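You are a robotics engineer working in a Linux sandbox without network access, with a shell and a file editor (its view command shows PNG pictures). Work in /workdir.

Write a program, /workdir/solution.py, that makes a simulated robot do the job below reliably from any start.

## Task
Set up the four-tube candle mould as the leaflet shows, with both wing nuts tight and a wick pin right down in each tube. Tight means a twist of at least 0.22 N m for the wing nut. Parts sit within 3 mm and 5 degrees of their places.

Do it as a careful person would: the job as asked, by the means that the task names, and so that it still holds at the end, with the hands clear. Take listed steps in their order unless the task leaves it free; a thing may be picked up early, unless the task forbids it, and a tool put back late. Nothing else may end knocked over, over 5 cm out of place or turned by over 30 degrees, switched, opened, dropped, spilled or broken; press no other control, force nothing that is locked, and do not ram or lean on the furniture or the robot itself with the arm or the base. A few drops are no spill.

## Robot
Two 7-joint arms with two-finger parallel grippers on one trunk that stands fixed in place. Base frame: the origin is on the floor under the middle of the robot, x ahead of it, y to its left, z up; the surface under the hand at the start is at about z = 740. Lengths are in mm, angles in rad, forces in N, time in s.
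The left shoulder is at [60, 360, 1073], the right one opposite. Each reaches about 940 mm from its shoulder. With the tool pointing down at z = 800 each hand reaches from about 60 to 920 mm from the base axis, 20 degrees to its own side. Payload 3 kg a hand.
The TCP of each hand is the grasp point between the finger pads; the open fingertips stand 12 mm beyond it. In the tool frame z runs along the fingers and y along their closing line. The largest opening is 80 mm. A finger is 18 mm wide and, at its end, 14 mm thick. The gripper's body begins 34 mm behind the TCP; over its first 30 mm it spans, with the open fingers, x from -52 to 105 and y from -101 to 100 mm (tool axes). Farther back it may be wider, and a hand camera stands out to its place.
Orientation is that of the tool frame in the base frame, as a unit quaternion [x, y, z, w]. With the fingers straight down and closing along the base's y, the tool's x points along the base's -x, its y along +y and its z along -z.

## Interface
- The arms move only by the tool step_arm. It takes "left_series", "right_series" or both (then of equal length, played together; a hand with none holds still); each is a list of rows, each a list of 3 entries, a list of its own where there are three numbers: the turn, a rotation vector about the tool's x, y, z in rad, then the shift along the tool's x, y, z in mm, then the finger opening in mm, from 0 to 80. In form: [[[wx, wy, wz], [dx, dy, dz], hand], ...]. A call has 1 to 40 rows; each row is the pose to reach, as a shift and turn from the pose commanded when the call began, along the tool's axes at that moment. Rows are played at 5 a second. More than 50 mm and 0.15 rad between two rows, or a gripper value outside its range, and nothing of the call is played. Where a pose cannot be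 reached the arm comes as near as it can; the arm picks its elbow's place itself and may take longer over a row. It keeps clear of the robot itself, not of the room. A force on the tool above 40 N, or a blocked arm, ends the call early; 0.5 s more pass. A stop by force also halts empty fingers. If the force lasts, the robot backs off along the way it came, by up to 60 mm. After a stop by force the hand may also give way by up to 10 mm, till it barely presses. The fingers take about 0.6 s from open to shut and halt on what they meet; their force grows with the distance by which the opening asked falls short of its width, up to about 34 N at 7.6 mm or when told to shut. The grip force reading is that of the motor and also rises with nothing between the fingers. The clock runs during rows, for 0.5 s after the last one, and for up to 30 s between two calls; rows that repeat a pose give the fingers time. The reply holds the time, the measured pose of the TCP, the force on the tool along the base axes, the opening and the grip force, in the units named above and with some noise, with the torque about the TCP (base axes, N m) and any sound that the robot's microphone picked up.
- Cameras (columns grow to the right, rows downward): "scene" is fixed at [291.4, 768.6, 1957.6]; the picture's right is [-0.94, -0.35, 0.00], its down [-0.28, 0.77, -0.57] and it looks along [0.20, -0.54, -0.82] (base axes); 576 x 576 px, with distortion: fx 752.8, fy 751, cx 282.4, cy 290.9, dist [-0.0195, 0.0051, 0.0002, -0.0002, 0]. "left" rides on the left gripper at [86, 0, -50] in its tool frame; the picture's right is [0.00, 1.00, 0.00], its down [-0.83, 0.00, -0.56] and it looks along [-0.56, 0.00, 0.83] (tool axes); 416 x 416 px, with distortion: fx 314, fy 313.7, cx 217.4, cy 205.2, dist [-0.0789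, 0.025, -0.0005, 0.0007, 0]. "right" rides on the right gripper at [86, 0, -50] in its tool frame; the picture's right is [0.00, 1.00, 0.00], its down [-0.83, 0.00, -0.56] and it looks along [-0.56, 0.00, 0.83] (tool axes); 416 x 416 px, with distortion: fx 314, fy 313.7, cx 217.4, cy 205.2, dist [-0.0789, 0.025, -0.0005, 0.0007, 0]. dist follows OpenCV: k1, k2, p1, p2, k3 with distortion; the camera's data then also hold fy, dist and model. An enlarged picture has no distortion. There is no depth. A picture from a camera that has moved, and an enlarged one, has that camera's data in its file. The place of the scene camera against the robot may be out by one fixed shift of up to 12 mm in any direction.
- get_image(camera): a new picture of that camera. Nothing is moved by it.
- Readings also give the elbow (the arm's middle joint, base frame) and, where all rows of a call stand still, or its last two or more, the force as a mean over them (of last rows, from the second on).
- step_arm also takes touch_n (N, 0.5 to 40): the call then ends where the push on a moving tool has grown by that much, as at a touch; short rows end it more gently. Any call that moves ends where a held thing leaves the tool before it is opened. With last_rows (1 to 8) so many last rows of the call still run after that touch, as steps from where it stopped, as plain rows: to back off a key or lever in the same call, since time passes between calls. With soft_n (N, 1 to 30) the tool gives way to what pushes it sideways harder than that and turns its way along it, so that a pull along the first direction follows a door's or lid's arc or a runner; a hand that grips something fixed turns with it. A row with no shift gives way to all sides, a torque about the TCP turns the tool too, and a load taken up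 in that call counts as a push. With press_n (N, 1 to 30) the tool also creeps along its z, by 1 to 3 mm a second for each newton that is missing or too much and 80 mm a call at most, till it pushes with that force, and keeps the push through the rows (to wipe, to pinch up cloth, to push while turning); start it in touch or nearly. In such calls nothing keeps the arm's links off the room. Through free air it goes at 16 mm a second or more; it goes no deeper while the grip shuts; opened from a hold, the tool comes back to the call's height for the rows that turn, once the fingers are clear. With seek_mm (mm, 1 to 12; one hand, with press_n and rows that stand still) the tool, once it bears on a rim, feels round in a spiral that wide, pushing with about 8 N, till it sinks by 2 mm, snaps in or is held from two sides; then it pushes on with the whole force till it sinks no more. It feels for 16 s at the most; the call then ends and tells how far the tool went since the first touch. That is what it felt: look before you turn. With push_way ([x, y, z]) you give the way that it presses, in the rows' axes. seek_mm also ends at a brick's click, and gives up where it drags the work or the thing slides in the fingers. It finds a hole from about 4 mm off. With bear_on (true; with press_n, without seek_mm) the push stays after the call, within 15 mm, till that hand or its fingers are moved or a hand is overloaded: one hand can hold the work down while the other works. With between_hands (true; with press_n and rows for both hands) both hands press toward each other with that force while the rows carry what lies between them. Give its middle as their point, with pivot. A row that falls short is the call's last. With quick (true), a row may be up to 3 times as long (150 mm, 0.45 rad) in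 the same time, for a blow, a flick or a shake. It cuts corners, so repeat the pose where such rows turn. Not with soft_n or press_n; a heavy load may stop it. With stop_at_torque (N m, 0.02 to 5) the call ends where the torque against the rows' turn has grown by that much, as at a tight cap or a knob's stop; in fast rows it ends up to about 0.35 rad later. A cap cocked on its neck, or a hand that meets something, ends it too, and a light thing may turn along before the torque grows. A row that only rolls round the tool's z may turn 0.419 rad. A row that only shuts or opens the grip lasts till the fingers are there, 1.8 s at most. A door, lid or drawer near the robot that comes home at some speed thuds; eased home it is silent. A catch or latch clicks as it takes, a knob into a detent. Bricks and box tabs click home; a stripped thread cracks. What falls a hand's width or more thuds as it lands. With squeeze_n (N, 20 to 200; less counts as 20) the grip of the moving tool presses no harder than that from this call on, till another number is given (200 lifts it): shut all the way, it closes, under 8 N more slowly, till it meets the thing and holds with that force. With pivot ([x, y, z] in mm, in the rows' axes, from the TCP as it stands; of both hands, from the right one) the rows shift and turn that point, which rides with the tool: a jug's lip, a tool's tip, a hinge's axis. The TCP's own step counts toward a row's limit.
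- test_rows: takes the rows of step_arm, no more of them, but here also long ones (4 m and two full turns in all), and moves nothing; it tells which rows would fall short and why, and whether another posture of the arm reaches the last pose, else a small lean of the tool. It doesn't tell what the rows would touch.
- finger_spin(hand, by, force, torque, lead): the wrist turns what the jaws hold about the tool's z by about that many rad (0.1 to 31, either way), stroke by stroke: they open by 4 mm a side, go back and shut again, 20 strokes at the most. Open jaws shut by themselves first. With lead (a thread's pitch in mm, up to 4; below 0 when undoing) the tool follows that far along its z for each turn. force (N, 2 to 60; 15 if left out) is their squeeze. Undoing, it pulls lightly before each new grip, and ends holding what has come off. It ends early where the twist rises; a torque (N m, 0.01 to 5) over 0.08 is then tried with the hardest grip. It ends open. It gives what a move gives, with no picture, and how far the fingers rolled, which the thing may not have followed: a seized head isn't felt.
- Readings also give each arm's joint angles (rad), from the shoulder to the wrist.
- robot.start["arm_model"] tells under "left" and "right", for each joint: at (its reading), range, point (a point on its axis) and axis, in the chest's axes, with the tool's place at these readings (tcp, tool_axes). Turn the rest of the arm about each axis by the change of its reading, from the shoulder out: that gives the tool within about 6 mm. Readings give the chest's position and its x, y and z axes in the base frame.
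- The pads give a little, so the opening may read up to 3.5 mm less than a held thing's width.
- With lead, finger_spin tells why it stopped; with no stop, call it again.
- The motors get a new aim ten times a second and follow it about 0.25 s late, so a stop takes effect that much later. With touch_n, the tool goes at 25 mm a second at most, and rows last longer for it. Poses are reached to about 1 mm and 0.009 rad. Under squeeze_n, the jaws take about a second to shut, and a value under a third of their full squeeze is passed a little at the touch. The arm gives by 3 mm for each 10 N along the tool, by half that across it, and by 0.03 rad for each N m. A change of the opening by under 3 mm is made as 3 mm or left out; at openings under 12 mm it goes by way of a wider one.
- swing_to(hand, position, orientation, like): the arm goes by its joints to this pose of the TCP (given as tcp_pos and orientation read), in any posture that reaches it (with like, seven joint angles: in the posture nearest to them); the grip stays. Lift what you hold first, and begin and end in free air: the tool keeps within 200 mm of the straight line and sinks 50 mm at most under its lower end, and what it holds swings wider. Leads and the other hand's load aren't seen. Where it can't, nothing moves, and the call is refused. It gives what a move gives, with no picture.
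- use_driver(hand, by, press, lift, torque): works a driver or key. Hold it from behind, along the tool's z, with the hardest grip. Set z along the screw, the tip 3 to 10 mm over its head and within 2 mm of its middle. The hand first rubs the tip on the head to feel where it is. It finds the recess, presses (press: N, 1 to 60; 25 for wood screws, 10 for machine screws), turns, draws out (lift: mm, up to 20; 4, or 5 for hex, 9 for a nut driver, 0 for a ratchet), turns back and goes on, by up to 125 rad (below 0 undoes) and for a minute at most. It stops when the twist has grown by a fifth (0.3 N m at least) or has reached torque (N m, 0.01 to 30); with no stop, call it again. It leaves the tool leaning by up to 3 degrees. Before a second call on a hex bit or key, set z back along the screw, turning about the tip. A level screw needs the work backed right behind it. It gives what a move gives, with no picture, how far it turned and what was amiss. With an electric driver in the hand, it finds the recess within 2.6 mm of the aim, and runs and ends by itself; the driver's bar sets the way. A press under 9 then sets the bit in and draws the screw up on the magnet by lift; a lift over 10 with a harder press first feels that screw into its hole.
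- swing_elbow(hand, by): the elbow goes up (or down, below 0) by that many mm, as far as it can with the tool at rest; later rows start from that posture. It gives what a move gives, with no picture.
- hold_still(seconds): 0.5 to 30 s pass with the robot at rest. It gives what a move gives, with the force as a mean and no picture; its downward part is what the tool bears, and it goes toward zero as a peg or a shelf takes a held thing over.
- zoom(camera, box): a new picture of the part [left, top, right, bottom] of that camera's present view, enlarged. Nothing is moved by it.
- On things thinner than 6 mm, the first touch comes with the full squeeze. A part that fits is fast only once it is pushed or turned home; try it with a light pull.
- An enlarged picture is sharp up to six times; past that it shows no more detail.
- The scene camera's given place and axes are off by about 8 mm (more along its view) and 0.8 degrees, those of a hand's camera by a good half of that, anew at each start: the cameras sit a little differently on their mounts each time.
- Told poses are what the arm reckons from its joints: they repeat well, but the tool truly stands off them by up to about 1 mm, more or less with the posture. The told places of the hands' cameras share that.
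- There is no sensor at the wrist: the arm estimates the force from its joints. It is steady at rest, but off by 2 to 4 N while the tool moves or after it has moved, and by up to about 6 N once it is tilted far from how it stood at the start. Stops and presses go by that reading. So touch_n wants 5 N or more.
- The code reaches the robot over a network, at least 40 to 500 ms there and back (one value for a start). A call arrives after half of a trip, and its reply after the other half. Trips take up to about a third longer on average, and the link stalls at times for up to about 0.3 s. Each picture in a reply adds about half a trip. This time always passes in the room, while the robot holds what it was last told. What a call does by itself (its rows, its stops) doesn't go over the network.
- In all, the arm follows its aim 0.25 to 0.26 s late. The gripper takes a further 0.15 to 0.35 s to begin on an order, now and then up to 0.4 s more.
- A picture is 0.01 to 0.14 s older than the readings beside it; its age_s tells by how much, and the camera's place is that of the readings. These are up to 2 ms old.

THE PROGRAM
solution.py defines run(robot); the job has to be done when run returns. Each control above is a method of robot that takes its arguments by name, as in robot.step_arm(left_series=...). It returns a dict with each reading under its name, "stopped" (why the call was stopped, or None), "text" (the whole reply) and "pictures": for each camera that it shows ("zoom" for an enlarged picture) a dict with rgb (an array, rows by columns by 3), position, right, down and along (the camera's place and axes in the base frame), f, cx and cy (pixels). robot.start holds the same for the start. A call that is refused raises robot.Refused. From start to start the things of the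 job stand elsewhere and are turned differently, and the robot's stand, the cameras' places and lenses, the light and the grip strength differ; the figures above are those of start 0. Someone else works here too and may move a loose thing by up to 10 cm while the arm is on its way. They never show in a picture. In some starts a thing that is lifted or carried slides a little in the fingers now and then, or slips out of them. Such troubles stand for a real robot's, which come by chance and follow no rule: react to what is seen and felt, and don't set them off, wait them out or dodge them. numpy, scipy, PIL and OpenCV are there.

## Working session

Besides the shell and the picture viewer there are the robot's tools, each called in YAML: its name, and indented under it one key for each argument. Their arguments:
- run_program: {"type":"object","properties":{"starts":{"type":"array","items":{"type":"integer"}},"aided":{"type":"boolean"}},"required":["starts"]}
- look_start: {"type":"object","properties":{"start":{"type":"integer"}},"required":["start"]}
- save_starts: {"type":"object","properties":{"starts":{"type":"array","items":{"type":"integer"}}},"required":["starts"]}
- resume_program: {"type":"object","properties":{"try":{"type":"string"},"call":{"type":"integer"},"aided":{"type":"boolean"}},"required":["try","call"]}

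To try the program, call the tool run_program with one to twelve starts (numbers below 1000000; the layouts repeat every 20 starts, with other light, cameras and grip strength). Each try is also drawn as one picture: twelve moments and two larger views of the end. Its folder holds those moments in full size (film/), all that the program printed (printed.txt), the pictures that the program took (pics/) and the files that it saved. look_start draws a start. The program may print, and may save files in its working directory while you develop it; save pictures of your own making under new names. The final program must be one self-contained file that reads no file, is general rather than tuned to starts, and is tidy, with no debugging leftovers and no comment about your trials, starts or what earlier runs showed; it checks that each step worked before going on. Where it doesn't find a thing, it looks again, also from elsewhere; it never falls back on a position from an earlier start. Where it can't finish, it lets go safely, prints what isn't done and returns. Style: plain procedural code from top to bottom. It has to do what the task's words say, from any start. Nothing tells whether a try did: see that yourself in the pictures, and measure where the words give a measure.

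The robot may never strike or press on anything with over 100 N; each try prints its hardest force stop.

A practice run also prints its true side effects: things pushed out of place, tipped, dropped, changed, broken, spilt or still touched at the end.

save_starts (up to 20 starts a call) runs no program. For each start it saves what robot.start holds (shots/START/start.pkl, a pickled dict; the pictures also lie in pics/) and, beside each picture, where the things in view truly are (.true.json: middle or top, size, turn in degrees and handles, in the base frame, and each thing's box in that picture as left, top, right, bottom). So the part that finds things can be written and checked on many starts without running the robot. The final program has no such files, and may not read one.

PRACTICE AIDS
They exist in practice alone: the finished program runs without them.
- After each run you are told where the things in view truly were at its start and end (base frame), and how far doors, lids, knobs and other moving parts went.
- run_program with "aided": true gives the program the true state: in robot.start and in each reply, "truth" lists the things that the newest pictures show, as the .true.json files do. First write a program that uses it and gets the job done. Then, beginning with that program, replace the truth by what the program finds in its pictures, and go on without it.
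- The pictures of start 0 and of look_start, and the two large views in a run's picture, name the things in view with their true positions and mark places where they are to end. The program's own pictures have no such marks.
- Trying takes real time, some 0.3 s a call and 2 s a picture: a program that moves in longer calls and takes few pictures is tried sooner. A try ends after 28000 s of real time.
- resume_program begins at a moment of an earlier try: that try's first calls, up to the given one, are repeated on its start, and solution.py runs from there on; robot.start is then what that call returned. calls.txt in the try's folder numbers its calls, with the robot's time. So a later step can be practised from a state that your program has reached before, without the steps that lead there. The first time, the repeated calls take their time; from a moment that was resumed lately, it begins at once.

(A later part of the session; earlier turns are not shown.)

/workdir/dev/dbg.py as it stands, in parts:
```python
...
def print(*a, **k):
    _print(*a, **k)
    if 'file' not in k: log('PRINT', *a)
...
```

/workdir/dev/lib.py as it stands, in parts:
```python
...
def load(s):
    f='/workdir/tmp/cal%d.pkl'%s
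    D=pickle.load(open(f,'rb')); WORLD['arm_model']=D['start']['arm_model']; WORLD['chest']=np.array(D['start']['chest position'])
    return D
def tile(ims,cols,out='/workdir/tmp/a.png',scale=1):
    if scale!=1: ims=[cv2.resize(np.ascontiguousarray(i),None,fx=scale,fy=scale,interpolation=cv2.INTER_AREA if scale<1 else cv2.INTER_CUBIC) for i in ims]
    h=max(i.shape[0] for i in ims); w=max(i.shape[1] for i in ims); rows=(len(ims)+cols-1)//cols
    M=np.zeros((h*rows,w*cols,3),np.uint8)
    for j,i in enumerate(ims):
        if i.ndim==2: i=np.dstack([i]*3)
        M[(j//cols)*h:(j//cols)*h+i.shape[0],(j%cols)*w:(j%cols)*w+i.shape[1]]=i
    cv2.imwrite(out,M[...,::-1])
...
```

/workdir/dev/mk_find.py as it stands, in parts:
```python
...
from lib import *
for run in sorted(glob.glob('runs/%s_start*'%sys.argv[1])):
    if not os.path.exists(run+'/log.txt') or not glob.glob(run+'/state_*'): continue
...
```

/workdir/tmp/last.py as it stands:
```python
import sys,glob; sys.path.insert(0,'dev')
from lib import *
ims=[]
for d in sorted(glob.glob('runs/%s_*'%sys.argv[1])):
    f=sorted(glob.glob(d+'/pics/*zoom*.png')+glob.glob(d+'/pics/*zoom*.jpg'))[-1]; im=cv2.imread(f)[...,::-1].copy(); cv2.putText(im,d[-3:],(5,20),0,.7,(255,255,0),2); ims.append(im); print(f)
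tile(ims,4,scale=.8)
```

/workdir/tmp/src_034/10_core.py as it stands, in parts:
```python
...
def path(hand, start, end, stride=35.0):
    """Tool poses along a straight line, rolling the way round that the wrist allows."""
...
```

View /workdir/tmp/a.png

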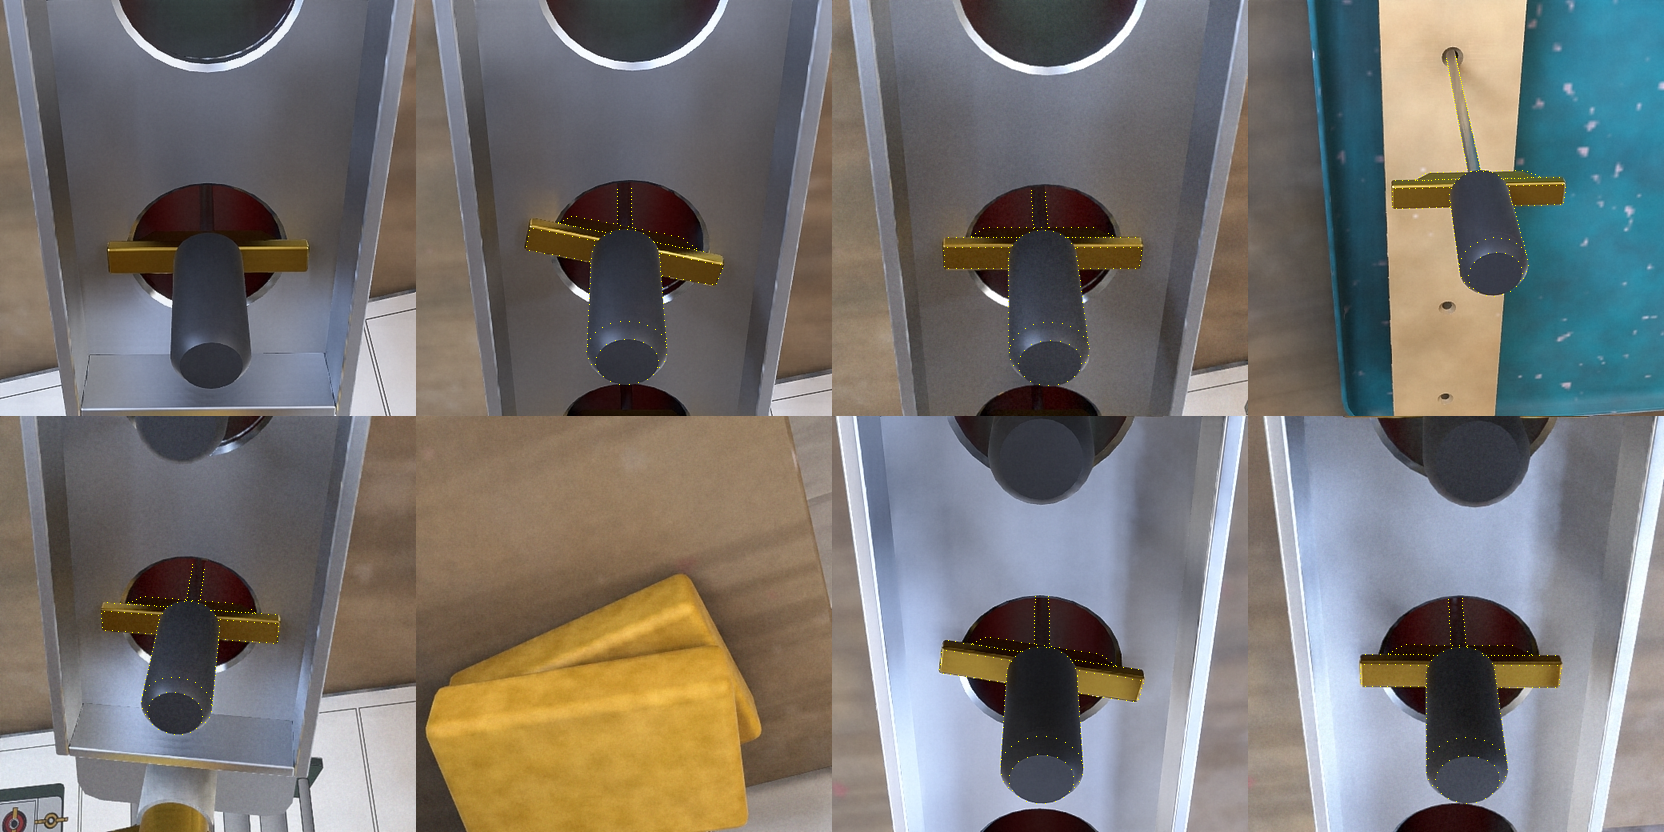

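```bash
cd /workdir && md5sum solution.py tmp/final_036.py && wc -l solution.py && python -m py_compile solution.py && echo compiled && grep -nE "open\(|pickle|truth|imwrite|np\.save|np\.load|DEBUG|dbg" solution.py; export OMP_NUM_THREADS=1 OPENBLAS_NUM_THREADS=1; timeout 120 python tmp/last.py 037; ls -la tmp/a.png
```

```text
ea1e71cbed99f226f5bbad1297c88cd1  solution.py
ea1e71cbed99f226f5bbad1297c88cd1  tmp/final_036.py
2061 solution.py
compiled
runs/037_start241/pics/771_zoom.png
runs/037_start242/pics/991_zoom.png
runs/037_start243/pics/817_zoom.png
runs/037_start249/pics/776_zoom.png
runs/037_start252/pics/794_zoom.png
runs/037_start255/pics/977_zoom.png
runs/037_start258/pics/664_zoom.png
-rw-r--r-- 1 agent agent 1202435 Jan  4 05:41 tmp/a.png
```

View /workdir/tmp/a.png

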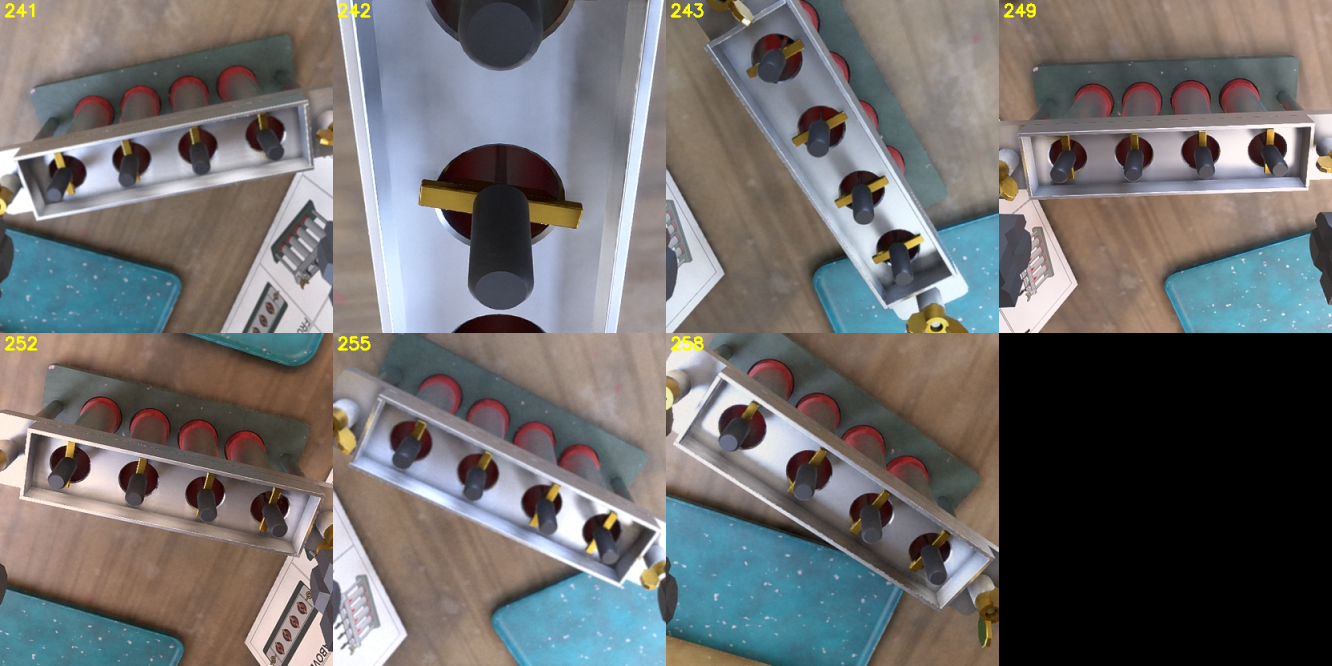

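```bash
cd /workdir && for d in runs/036_start* runs/037_start*; do echo "== $d"; cat $d/printed.txt | tail -n 14; done; ls runs/037_start241; grep -nE "#" solution.py | grep -iE "start [0-9]|trial|run [0-9]|earlier run|tried" 
```

```text
== runs/036_start204
The mould is set up.
== runs/036_start205
Setback: the spacer is no longer where it was seen
The mould is set up.
== runs/036_start207
The mould is set up.
== runs/036_start210
The mould is set up.
== runs/036_start214
Setback: the spacer is no longer where it was seen
The mould is set up.
== runs/036_start216
Setback: the left hand did not get through (stopped in row 3 (left hand): the held thing left the tool; the commanded pose is now the measured one)
Setback: the right hand did not get through (stopped in row 5 (right hand): the held thing left the tool; the commanded pose is now the measured one)
The mould is set up.
== runs/036_start228
The mould is set up.
== runs/037_start241
The mould is set up.
== runs/037_start242
Setback: the fingers did not get hold of the pin
Setback: the pin does not sit right
Setback: the pin is no longer where it was seen
Setback: the pin is no longer where it was seen
Setback: the pin does not sit right
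Setback: no pin can be brought to its seat
Setback: no pin can be brought to its seat
Setback: no pin can be brought to its seat
Setback: no pin can be brought to its seat
Stopped: too many setbacks with the pin
Not done: pin at +78 mm
== runs/037_start243
The mould is set up.
== runs/037_start249
The mould is set up.
== runs/037_start252
The mould is set up.
== runs/037_start255
Setback: the left hand did not get through (stopped in row 4 (left hand): the held thing left the tool; the commanded pose is now the measured one)
Setback: the left hand did not get through (stopped in row 6 (left hand): the held thing left the tool; the commanded pose is now the measured one)
Setback: the left hand did not get through (stopped in row 6 (left hand): the held thing left the tool; the commanded pose is now the measured one)
Setback: the right hand did not get through (stopped in row 5 (right hand): the held thing left the tool; the commanded pose is now the measured one)
Setback: the pin does not sit right
The mould is set up.
== runs/037_start258
The mould is set up.
calls.txt
film
film.png
pics
printed.txt
solution.py
```

```bash
cd /workdir && cat tmp/pics.py; ls tmp/*.py | head -50; grep -n -iE "def .*nut|def tighten|def screw" solution.py; grep -n "stop_at_torque\|finger_spin" runs/037_start241/calls.txt | cut -c1-200 | tail -n 12; head -n 5 runs/037_start241/calls.txt | cut -c1-200
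```

```text
import sys,glob; sys.path.insert(0,'dev')
from lib import *
ims=[]
for n in sys.argv[4:]:
    f=glob.glob('runs/%s/pics/%s_*.png'%(sys.argv[1],n))[0]; im=cv2.imread(f)[...,::-1].copy(); im=(255*(im/255.)**0.75).astype(np.uint8); cv2.putText(im,n,(5,20),0,.7,(255,255,0),2); ims.append(im)
tile(ims,int(sys.argv[2]),scale=float(sys.argv[3]))
tmp/c1.py
tmp/e.py
tmp/e1.py
tmp/e2.py
tmp/e3.py
tmp/final_036.py
tmp/h1.py
tmp/h2.py
tmp/h3.py
tmp/h4.py
tmp/h5.py
tmp/h6.py
tmp/h7.py
tmp/last.py
tmp/n1.py
tmp/p1.py
tmp/pics.py
tmp/q.py
tmp/r242.py
tmp/rt.py
tmp/s1.py
tmp/shelf.py
tmp/shelf2.py
tmp/surv.py
tmp/t.py
tmp/v1.py
tmp/v66.py
tmp/wr2.py
1691:def best_sweep(hands, nut, seat, grip, span):
1707:def start_nut(robot, hand, seat):
1727:def sight_nut(robot, hand, nut):
1751:def stroke(robot, hand, nut, last, idle):
1772:def tighten(robot, nut):
1 1.7 s step_arm
2 4.0 s step_arm
3 6.2 s step_arm
4 6.5 s get_image
5 6.8 s get_image
```

```bash
cd /workdir && ls src; cat src/*nut*.py 2>/dev/null | head -150
```

```text
10_core.py
20_calibrate.py
30_parts.py
40_sight.py
45_search.py
50_plan.py
60_look.py
70_handle.py
75_nuts.py
80_steps.py
85_push.py
90_run.py


# ---------------------------------------------------------------- the wing nuts

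THREAD = 1.25
# The twist to be felt, in N m: the 0.22 that is asked for, and a margin for the error of the reading.
TIGHT = 0.36
FIRST_TURN = 165
# The tool's pose in a nut's frame with the fingers shut on the hub, one on each side of the wings.
FLAT_GRIP = pose([0, 0, 15.5], tool_down(0))


def best_sweep(hands, nut, seat, grip, span):
    """The first hand that can turn a nut clockwise by a span of degrees, and the nut's seat at the start; or None."""
    around, seats = surroundings(nut), spun(seat, 15)
    for hand in hands:
        tools = [mould() @ place @ grip for place in seats]
        costs = np.array([pose_cost(hand, tool, False, 52, around, np.inf) for tool in tools])
        totals = np.full(len(seats), np.inf)
        for k in range(len(seats)):
            window = k - np.arange(span // 15 + 1)
            if tool_yaw(hand, tools[k]) > tool_yaw(hand, tools[window[-1]]):
                totals[k] = costs[window].max() + costs[window].mean()
        if np.isfinite(totals.min()):
            return hand, seats[totals.argmin()]
    return None, None


def start_nut(robot, hand, seat):
    """Set the held nut on its stud and turn it till a light pull shows that the thread has caught."""
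    nut = ARM[hand]["held"]
    _, seat = best_sweep([hand], nut, seat, np.linalg.inv(ARM[hand]["hold"]), FIRST_TURN)
    if seat is None:
        raise Trouble("there is no room to start the wing nut")
    line_up(robot, hand, seat)
    creep(robot, hand, over(hand, mould() @ seat, SEATS["nut"][1] + 3), over(hand, mould() @ seat, 0), stride=1.0)
    turns = [nudge([0, 0, 0, 0, 0, -angle], pose(nut["place"][:3, 3])) for angle in np.linspace(0, FIRST_TURN, 22)]
    press(robot, hand, [each @ ARM[hand]["pose"] for each in turns], 5)
    low = ARM[hand]["pose"]
    creep(robot, hand, shifted(low, 7 * UP), stride=1.0)
    if not is_at(hand, low, 3.5):
        go(robot, hand, shifted(ARM[hand]["pose"], 25 * UP), stride=10.0)
        raise Trouble("the wing nut did not catch its thread")
    nut["seat"] = np.linalg.inv(mould()) @ pose(nut["place"][:3, 3], rot_z(heading(nut["place"][:3, 0])))
    nut["hand"] = hand
    let_go(robot, hand)


def sight_nut(robot, hand, nut):
    """Correct a nut's height on its stud and the way its wings point."""
    views, guess = [close_up(robot, hand, skin_of(nut))], nut["place"]
    for spin in (12, 45, 90, 135):
        nut["place"] = guess @ pose([0, 0, 0], rot_z(spin))
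        fit(nut, views, (0.6, 0.6, 0.8, 0, 0, 18))
        fit(nut, views, (0.3, 0.3, 0.4, 0, 0, 4))
        if support(nut, views) > 0.55:
            nut["place"] = pose([*guess[:2, 3], (guess[2, 3] + nut["place"][2, 3]) / 2], nut["place"][:3, :3])
            nut["seat"] = np.linalg.inv(mould()) @ nut["place"]
            return
    nut["place"] = guess
    raise Trouble("the wing nut does not show on its stud")


def roll_to(robot, hand, yaw, step, **options):
    """Roll an upright tool round its own axis to a yaw, and return the twist that it feels there at rest."""
    angle = tool_yaw(hand, ARM[hand]["pose"]) - yaw
    count = int(abs(angle) / step) + 1
    rolls = [pose([0, 0, 0], rot_z(angle * min(k / count, 1))) for k in range(1, count + 3)]
    play(robot, {hand: [ARM[hand]["pose"] @ roll for roll in rolls]}, **options)
    return ARM[hand]["moment"][2]


def stroke(robot, hand, nut, last, idle):
    """Grip a nut and turn it as far as the last yaw, or till it is tight; let go, and return its twist."""
    yaw = first = tool_yaw(hand, ARM[hand]["pose"])
    height, twist = height_over(nut, seat_of("nut", 0)), idle
    fingers(robot, hand, 0)
    for _ in range(40):
        if 11 < ARM[hand]["opening"] < 19 and yaw > last + 3 and twist - idle < TIGHT + 0.1:
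            if twist - idle > 0.1:
                twist = roll_to(robot, hand, yaw - 5, 6)
            else:
                roll_to(robot, hand, last, 22 if height > 2 else 7, stop_at_torque=0.6)
                twist = roll_to(robot, hand, tool_yaw(hand, ARM[hand]["pose"]) - 3, 6)
            yaw = tool_yaw(hand, ARM[hand]["pose"])
    held = ARM[hand]["pose"]
    fingers(robot, hand, 54)
    pulled = (held - ARM[hand]["pose"])[:2, 3]
    nut["place"] = pose(nut["place"][:3, 3] + [*(0.6 * pulled), -min(THREAD * (first - yaw) / 360, max(height, 0))],
                        rot_z(yaw - first) @ nut["place"][:3, :3])
    return twist


def tighten(robot, nut):
    """Run a nut down its stud, half a turn at a time, till the twist that it takes shows it to be tight."""
    span = 210
    carry_parts(things("frame")[0])
    hand, first = best_sweep([nut["hand"], OTHER[nut["hand"]]], nut, nut["seat"], FLAT_GRIP, span)
    if hand is None:
        raise Trouble("there is no room to tighten the wing nut")
    last, idle = tool_yaw(hand, mould() @ first @ FLAT_GRIP) - span, None

    def astride():
        yaw = last + span - (last + span - heading(nut["place"][:3, 0])) % 180
        return pose(apply(nut["place"], FLAT_GRIP[:3, 3]), tool_down(yaw))

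    travel(robot, hand, shifted(astride(), 40 * UP), 54)
    sight_nut(robot, hand, nut)
    go(robot, hand, shifted(astride(), 40 * UP), shifted(astride(), 20 * UP))
    for _ in range(26):
        roll_to(robot, hand, tool_yaw(hand, astride()), 22)
        go(robot, hand, astride(), stride=8.0)
        twist = stroke(robot, hand, nut, last, ARM[hand]["moment"][2] if idle is None else idle)
        idle = ARM[hand]["moment"][2]
        sight_nut(robot, hand, nut)
        if twist - idle > TIGHT:
            nut["tight"] = height_over(nut, seat_of("nut", 0)) < 2
            break
    go(robot, hand, shifted(ARM[hand]["pose"], 45 * UP), stride=10.0)
    if not nut.get("tight"):
        raise Trouble("the wing nut did not come tight on its spacer")
```

```bash
cd /workdir && ls runs/037_start241/film; python - <<'E'
import glob,cv2,numpy as np
for d in sorted(glob.glob('runs/037_start*')):
    fs=sorted(glob.glob(d+'/pics/*.png'))
    print(d,[f.split('/')[-1] for f in fs[-5:]], cv2.imread(d+'/film.png').shape)
E
```

```text
00_0s.png
01_78s.png
02_132s.png
03_196s.png
04_276s.png
05_385s.png
06_511s.png
07_705s.png
08_967s.png
09_1189s.png
10_1389s.png
11_1603s.png
runs/037_start241 ['749_zoom.png', '751_zoom.png', '755_zoom.png', '767_zoom.png', '771_zoom.png'] (1000, 1280, 3)
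runs/037_start242 ['965_zoom.png', '976_zoom.png', '985_zoom.png', '987_zoom.png', '991_zoom.png'] (1000, 1280, 3)
runs/037_start243 ['801_zoom.png', '803_zoom.png', '807_zoom.png', '813_zoom.png', '817_zoom.png'] (1000, 1280, 3)
runs/037_start249 ['760_zoom.png', '762_zoom.png', '766_zoom.png', '772_zoom.png', '776_zoom.png'] (1000, 1280, 3)
runs/037_start252 ['770_zoom.png', '772_zoom.png', '776_zoom.png', '788_zoom.png', '794_zoom.png'] (1000, 1280, 3)
runs/037_start255 ['962_zoom.png', '964_zoom.png', '968_zoom.png', '974_zoom.png', '977_zoom.png'] (1000, 1280, 3)
runs/037_start258 ['644_zoom.png', '646_zoom.png', '651_zoom.png', '661_zoom.png', '664_zoom.png'] (1000, 1280, 3)
```

```bash
cd /workdir && export OMP_NUM_THREADS=1 && cat > tmp/nutend.py <<'E'
import sys,glob,json; sys.path.insert(0,'dev')
from lib import *
ims=[]
for d in sorted(glob.glob('runs/%s_start*'%sys.argv[1])):
    fs=sorted(glob.glob(d+'/pics/*_zoom.png'),key=lambda f:int(f.split('/')[-1].split('_')[0]))
    zs=[]
    for f in fs:
        j=json.load(open(f[:-4]+'.json')); zs.append(j['position'][2])
    runs=[];cur=[0]
    for i in range(1,len(fs)):
        if -1.6<zs[i]-zs[i-1]<0.8: cur.append(i)
        else: runs.append(cur);cur=[i]
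    runs.append(cur)
    for r in runs:
        if len(r)>=6:
            f=fs[r[-1]]; print(f,len(r),np.round([zs[r[0]],zs[r[-2]],zs[r[-1]]],1))
            im=cv2.imread(f)[...,::-1].copy(); cv2.putText(im,d[-3:]+' '+f.split('/')[-1][:3],(5,20),0,.7,(255,255,0),2); ims.append(im)
tile(ims,5,scale=0.7)
E
python tmp/nutend.py 037
```

```text
runs/037_start241/pics/454_zoom.png 13 [967.2 960.5 960.7]
runs/037_start241/pics/636_zoom.png 12 [966.6 961.  960.2]
runs/037_start242/pics/443_zoom.png 12 [966.6 960.5 960.1]
runs/037_start242/pics/563_zoom.png 10 [966.8 961.8 962.5]
runs/037_start243/pics/457_zoom.png 8 [966.6 963.7 963.3]
runs/037_start243/pics/612_zoom.png 7 [966.7 964.4 964.3]
runs/037_start243/pics/668_zoom.png 6 [962.4 960.4 960.1]
runs/037_start249/pics/488_zoom.png 10 [964.3 961.4 960.6]
runs/037_start249/pics/626_zoom.png 12 [967.5 961.5 960. ]
runs/037_start252/pics/473_zoom.png 9 [966.4 962.3 961.2]
runs/037_start252/pics/631_zoom.png 12 [967.7 961.2 961. ]
runs/037_start255/pics/644_zoom.png 11 [964.5 959.4 959.1]
runs/037_start255/pics/784_zoom.png 8 [965.3 962.6 962.3]
runs/037_start258/pics/372_zoom.png 6 [966.1 965.6 965. ]
runs/037_start258/pics/429_zoom.png 6 [963.3 960.6 960. ]
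runs/037_start258/pics/540_zoom.png 9 [966.9 963.  962.3]
```

View /workdir/tmp/a.png

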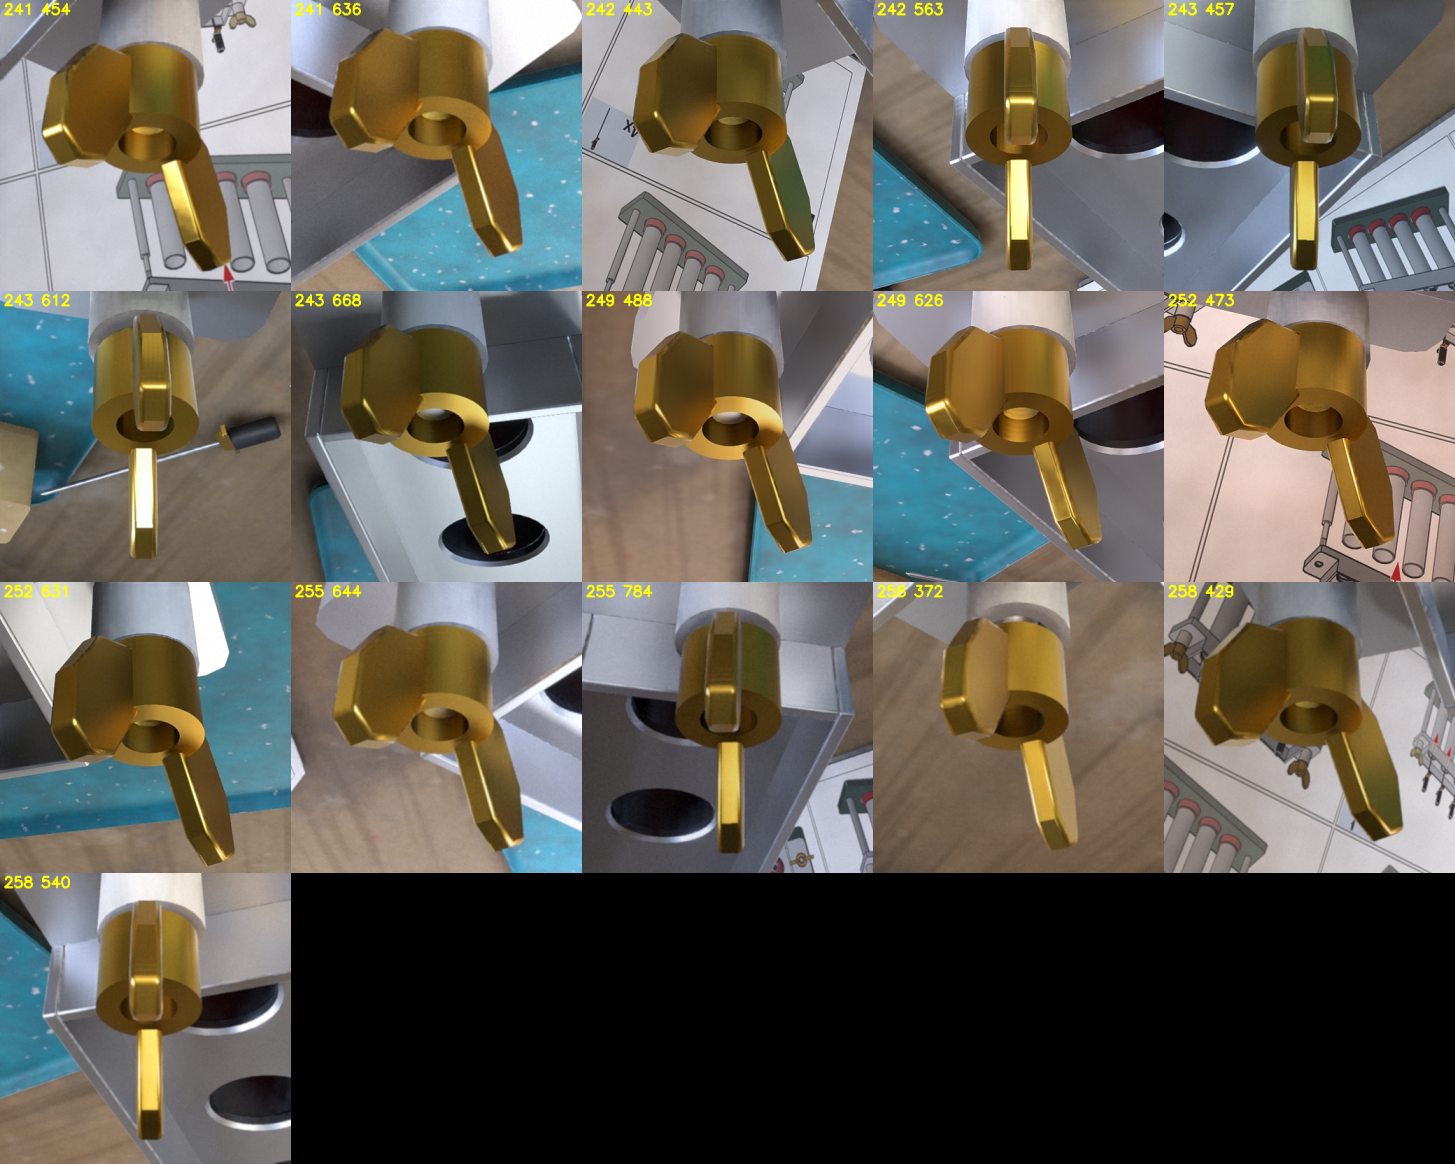

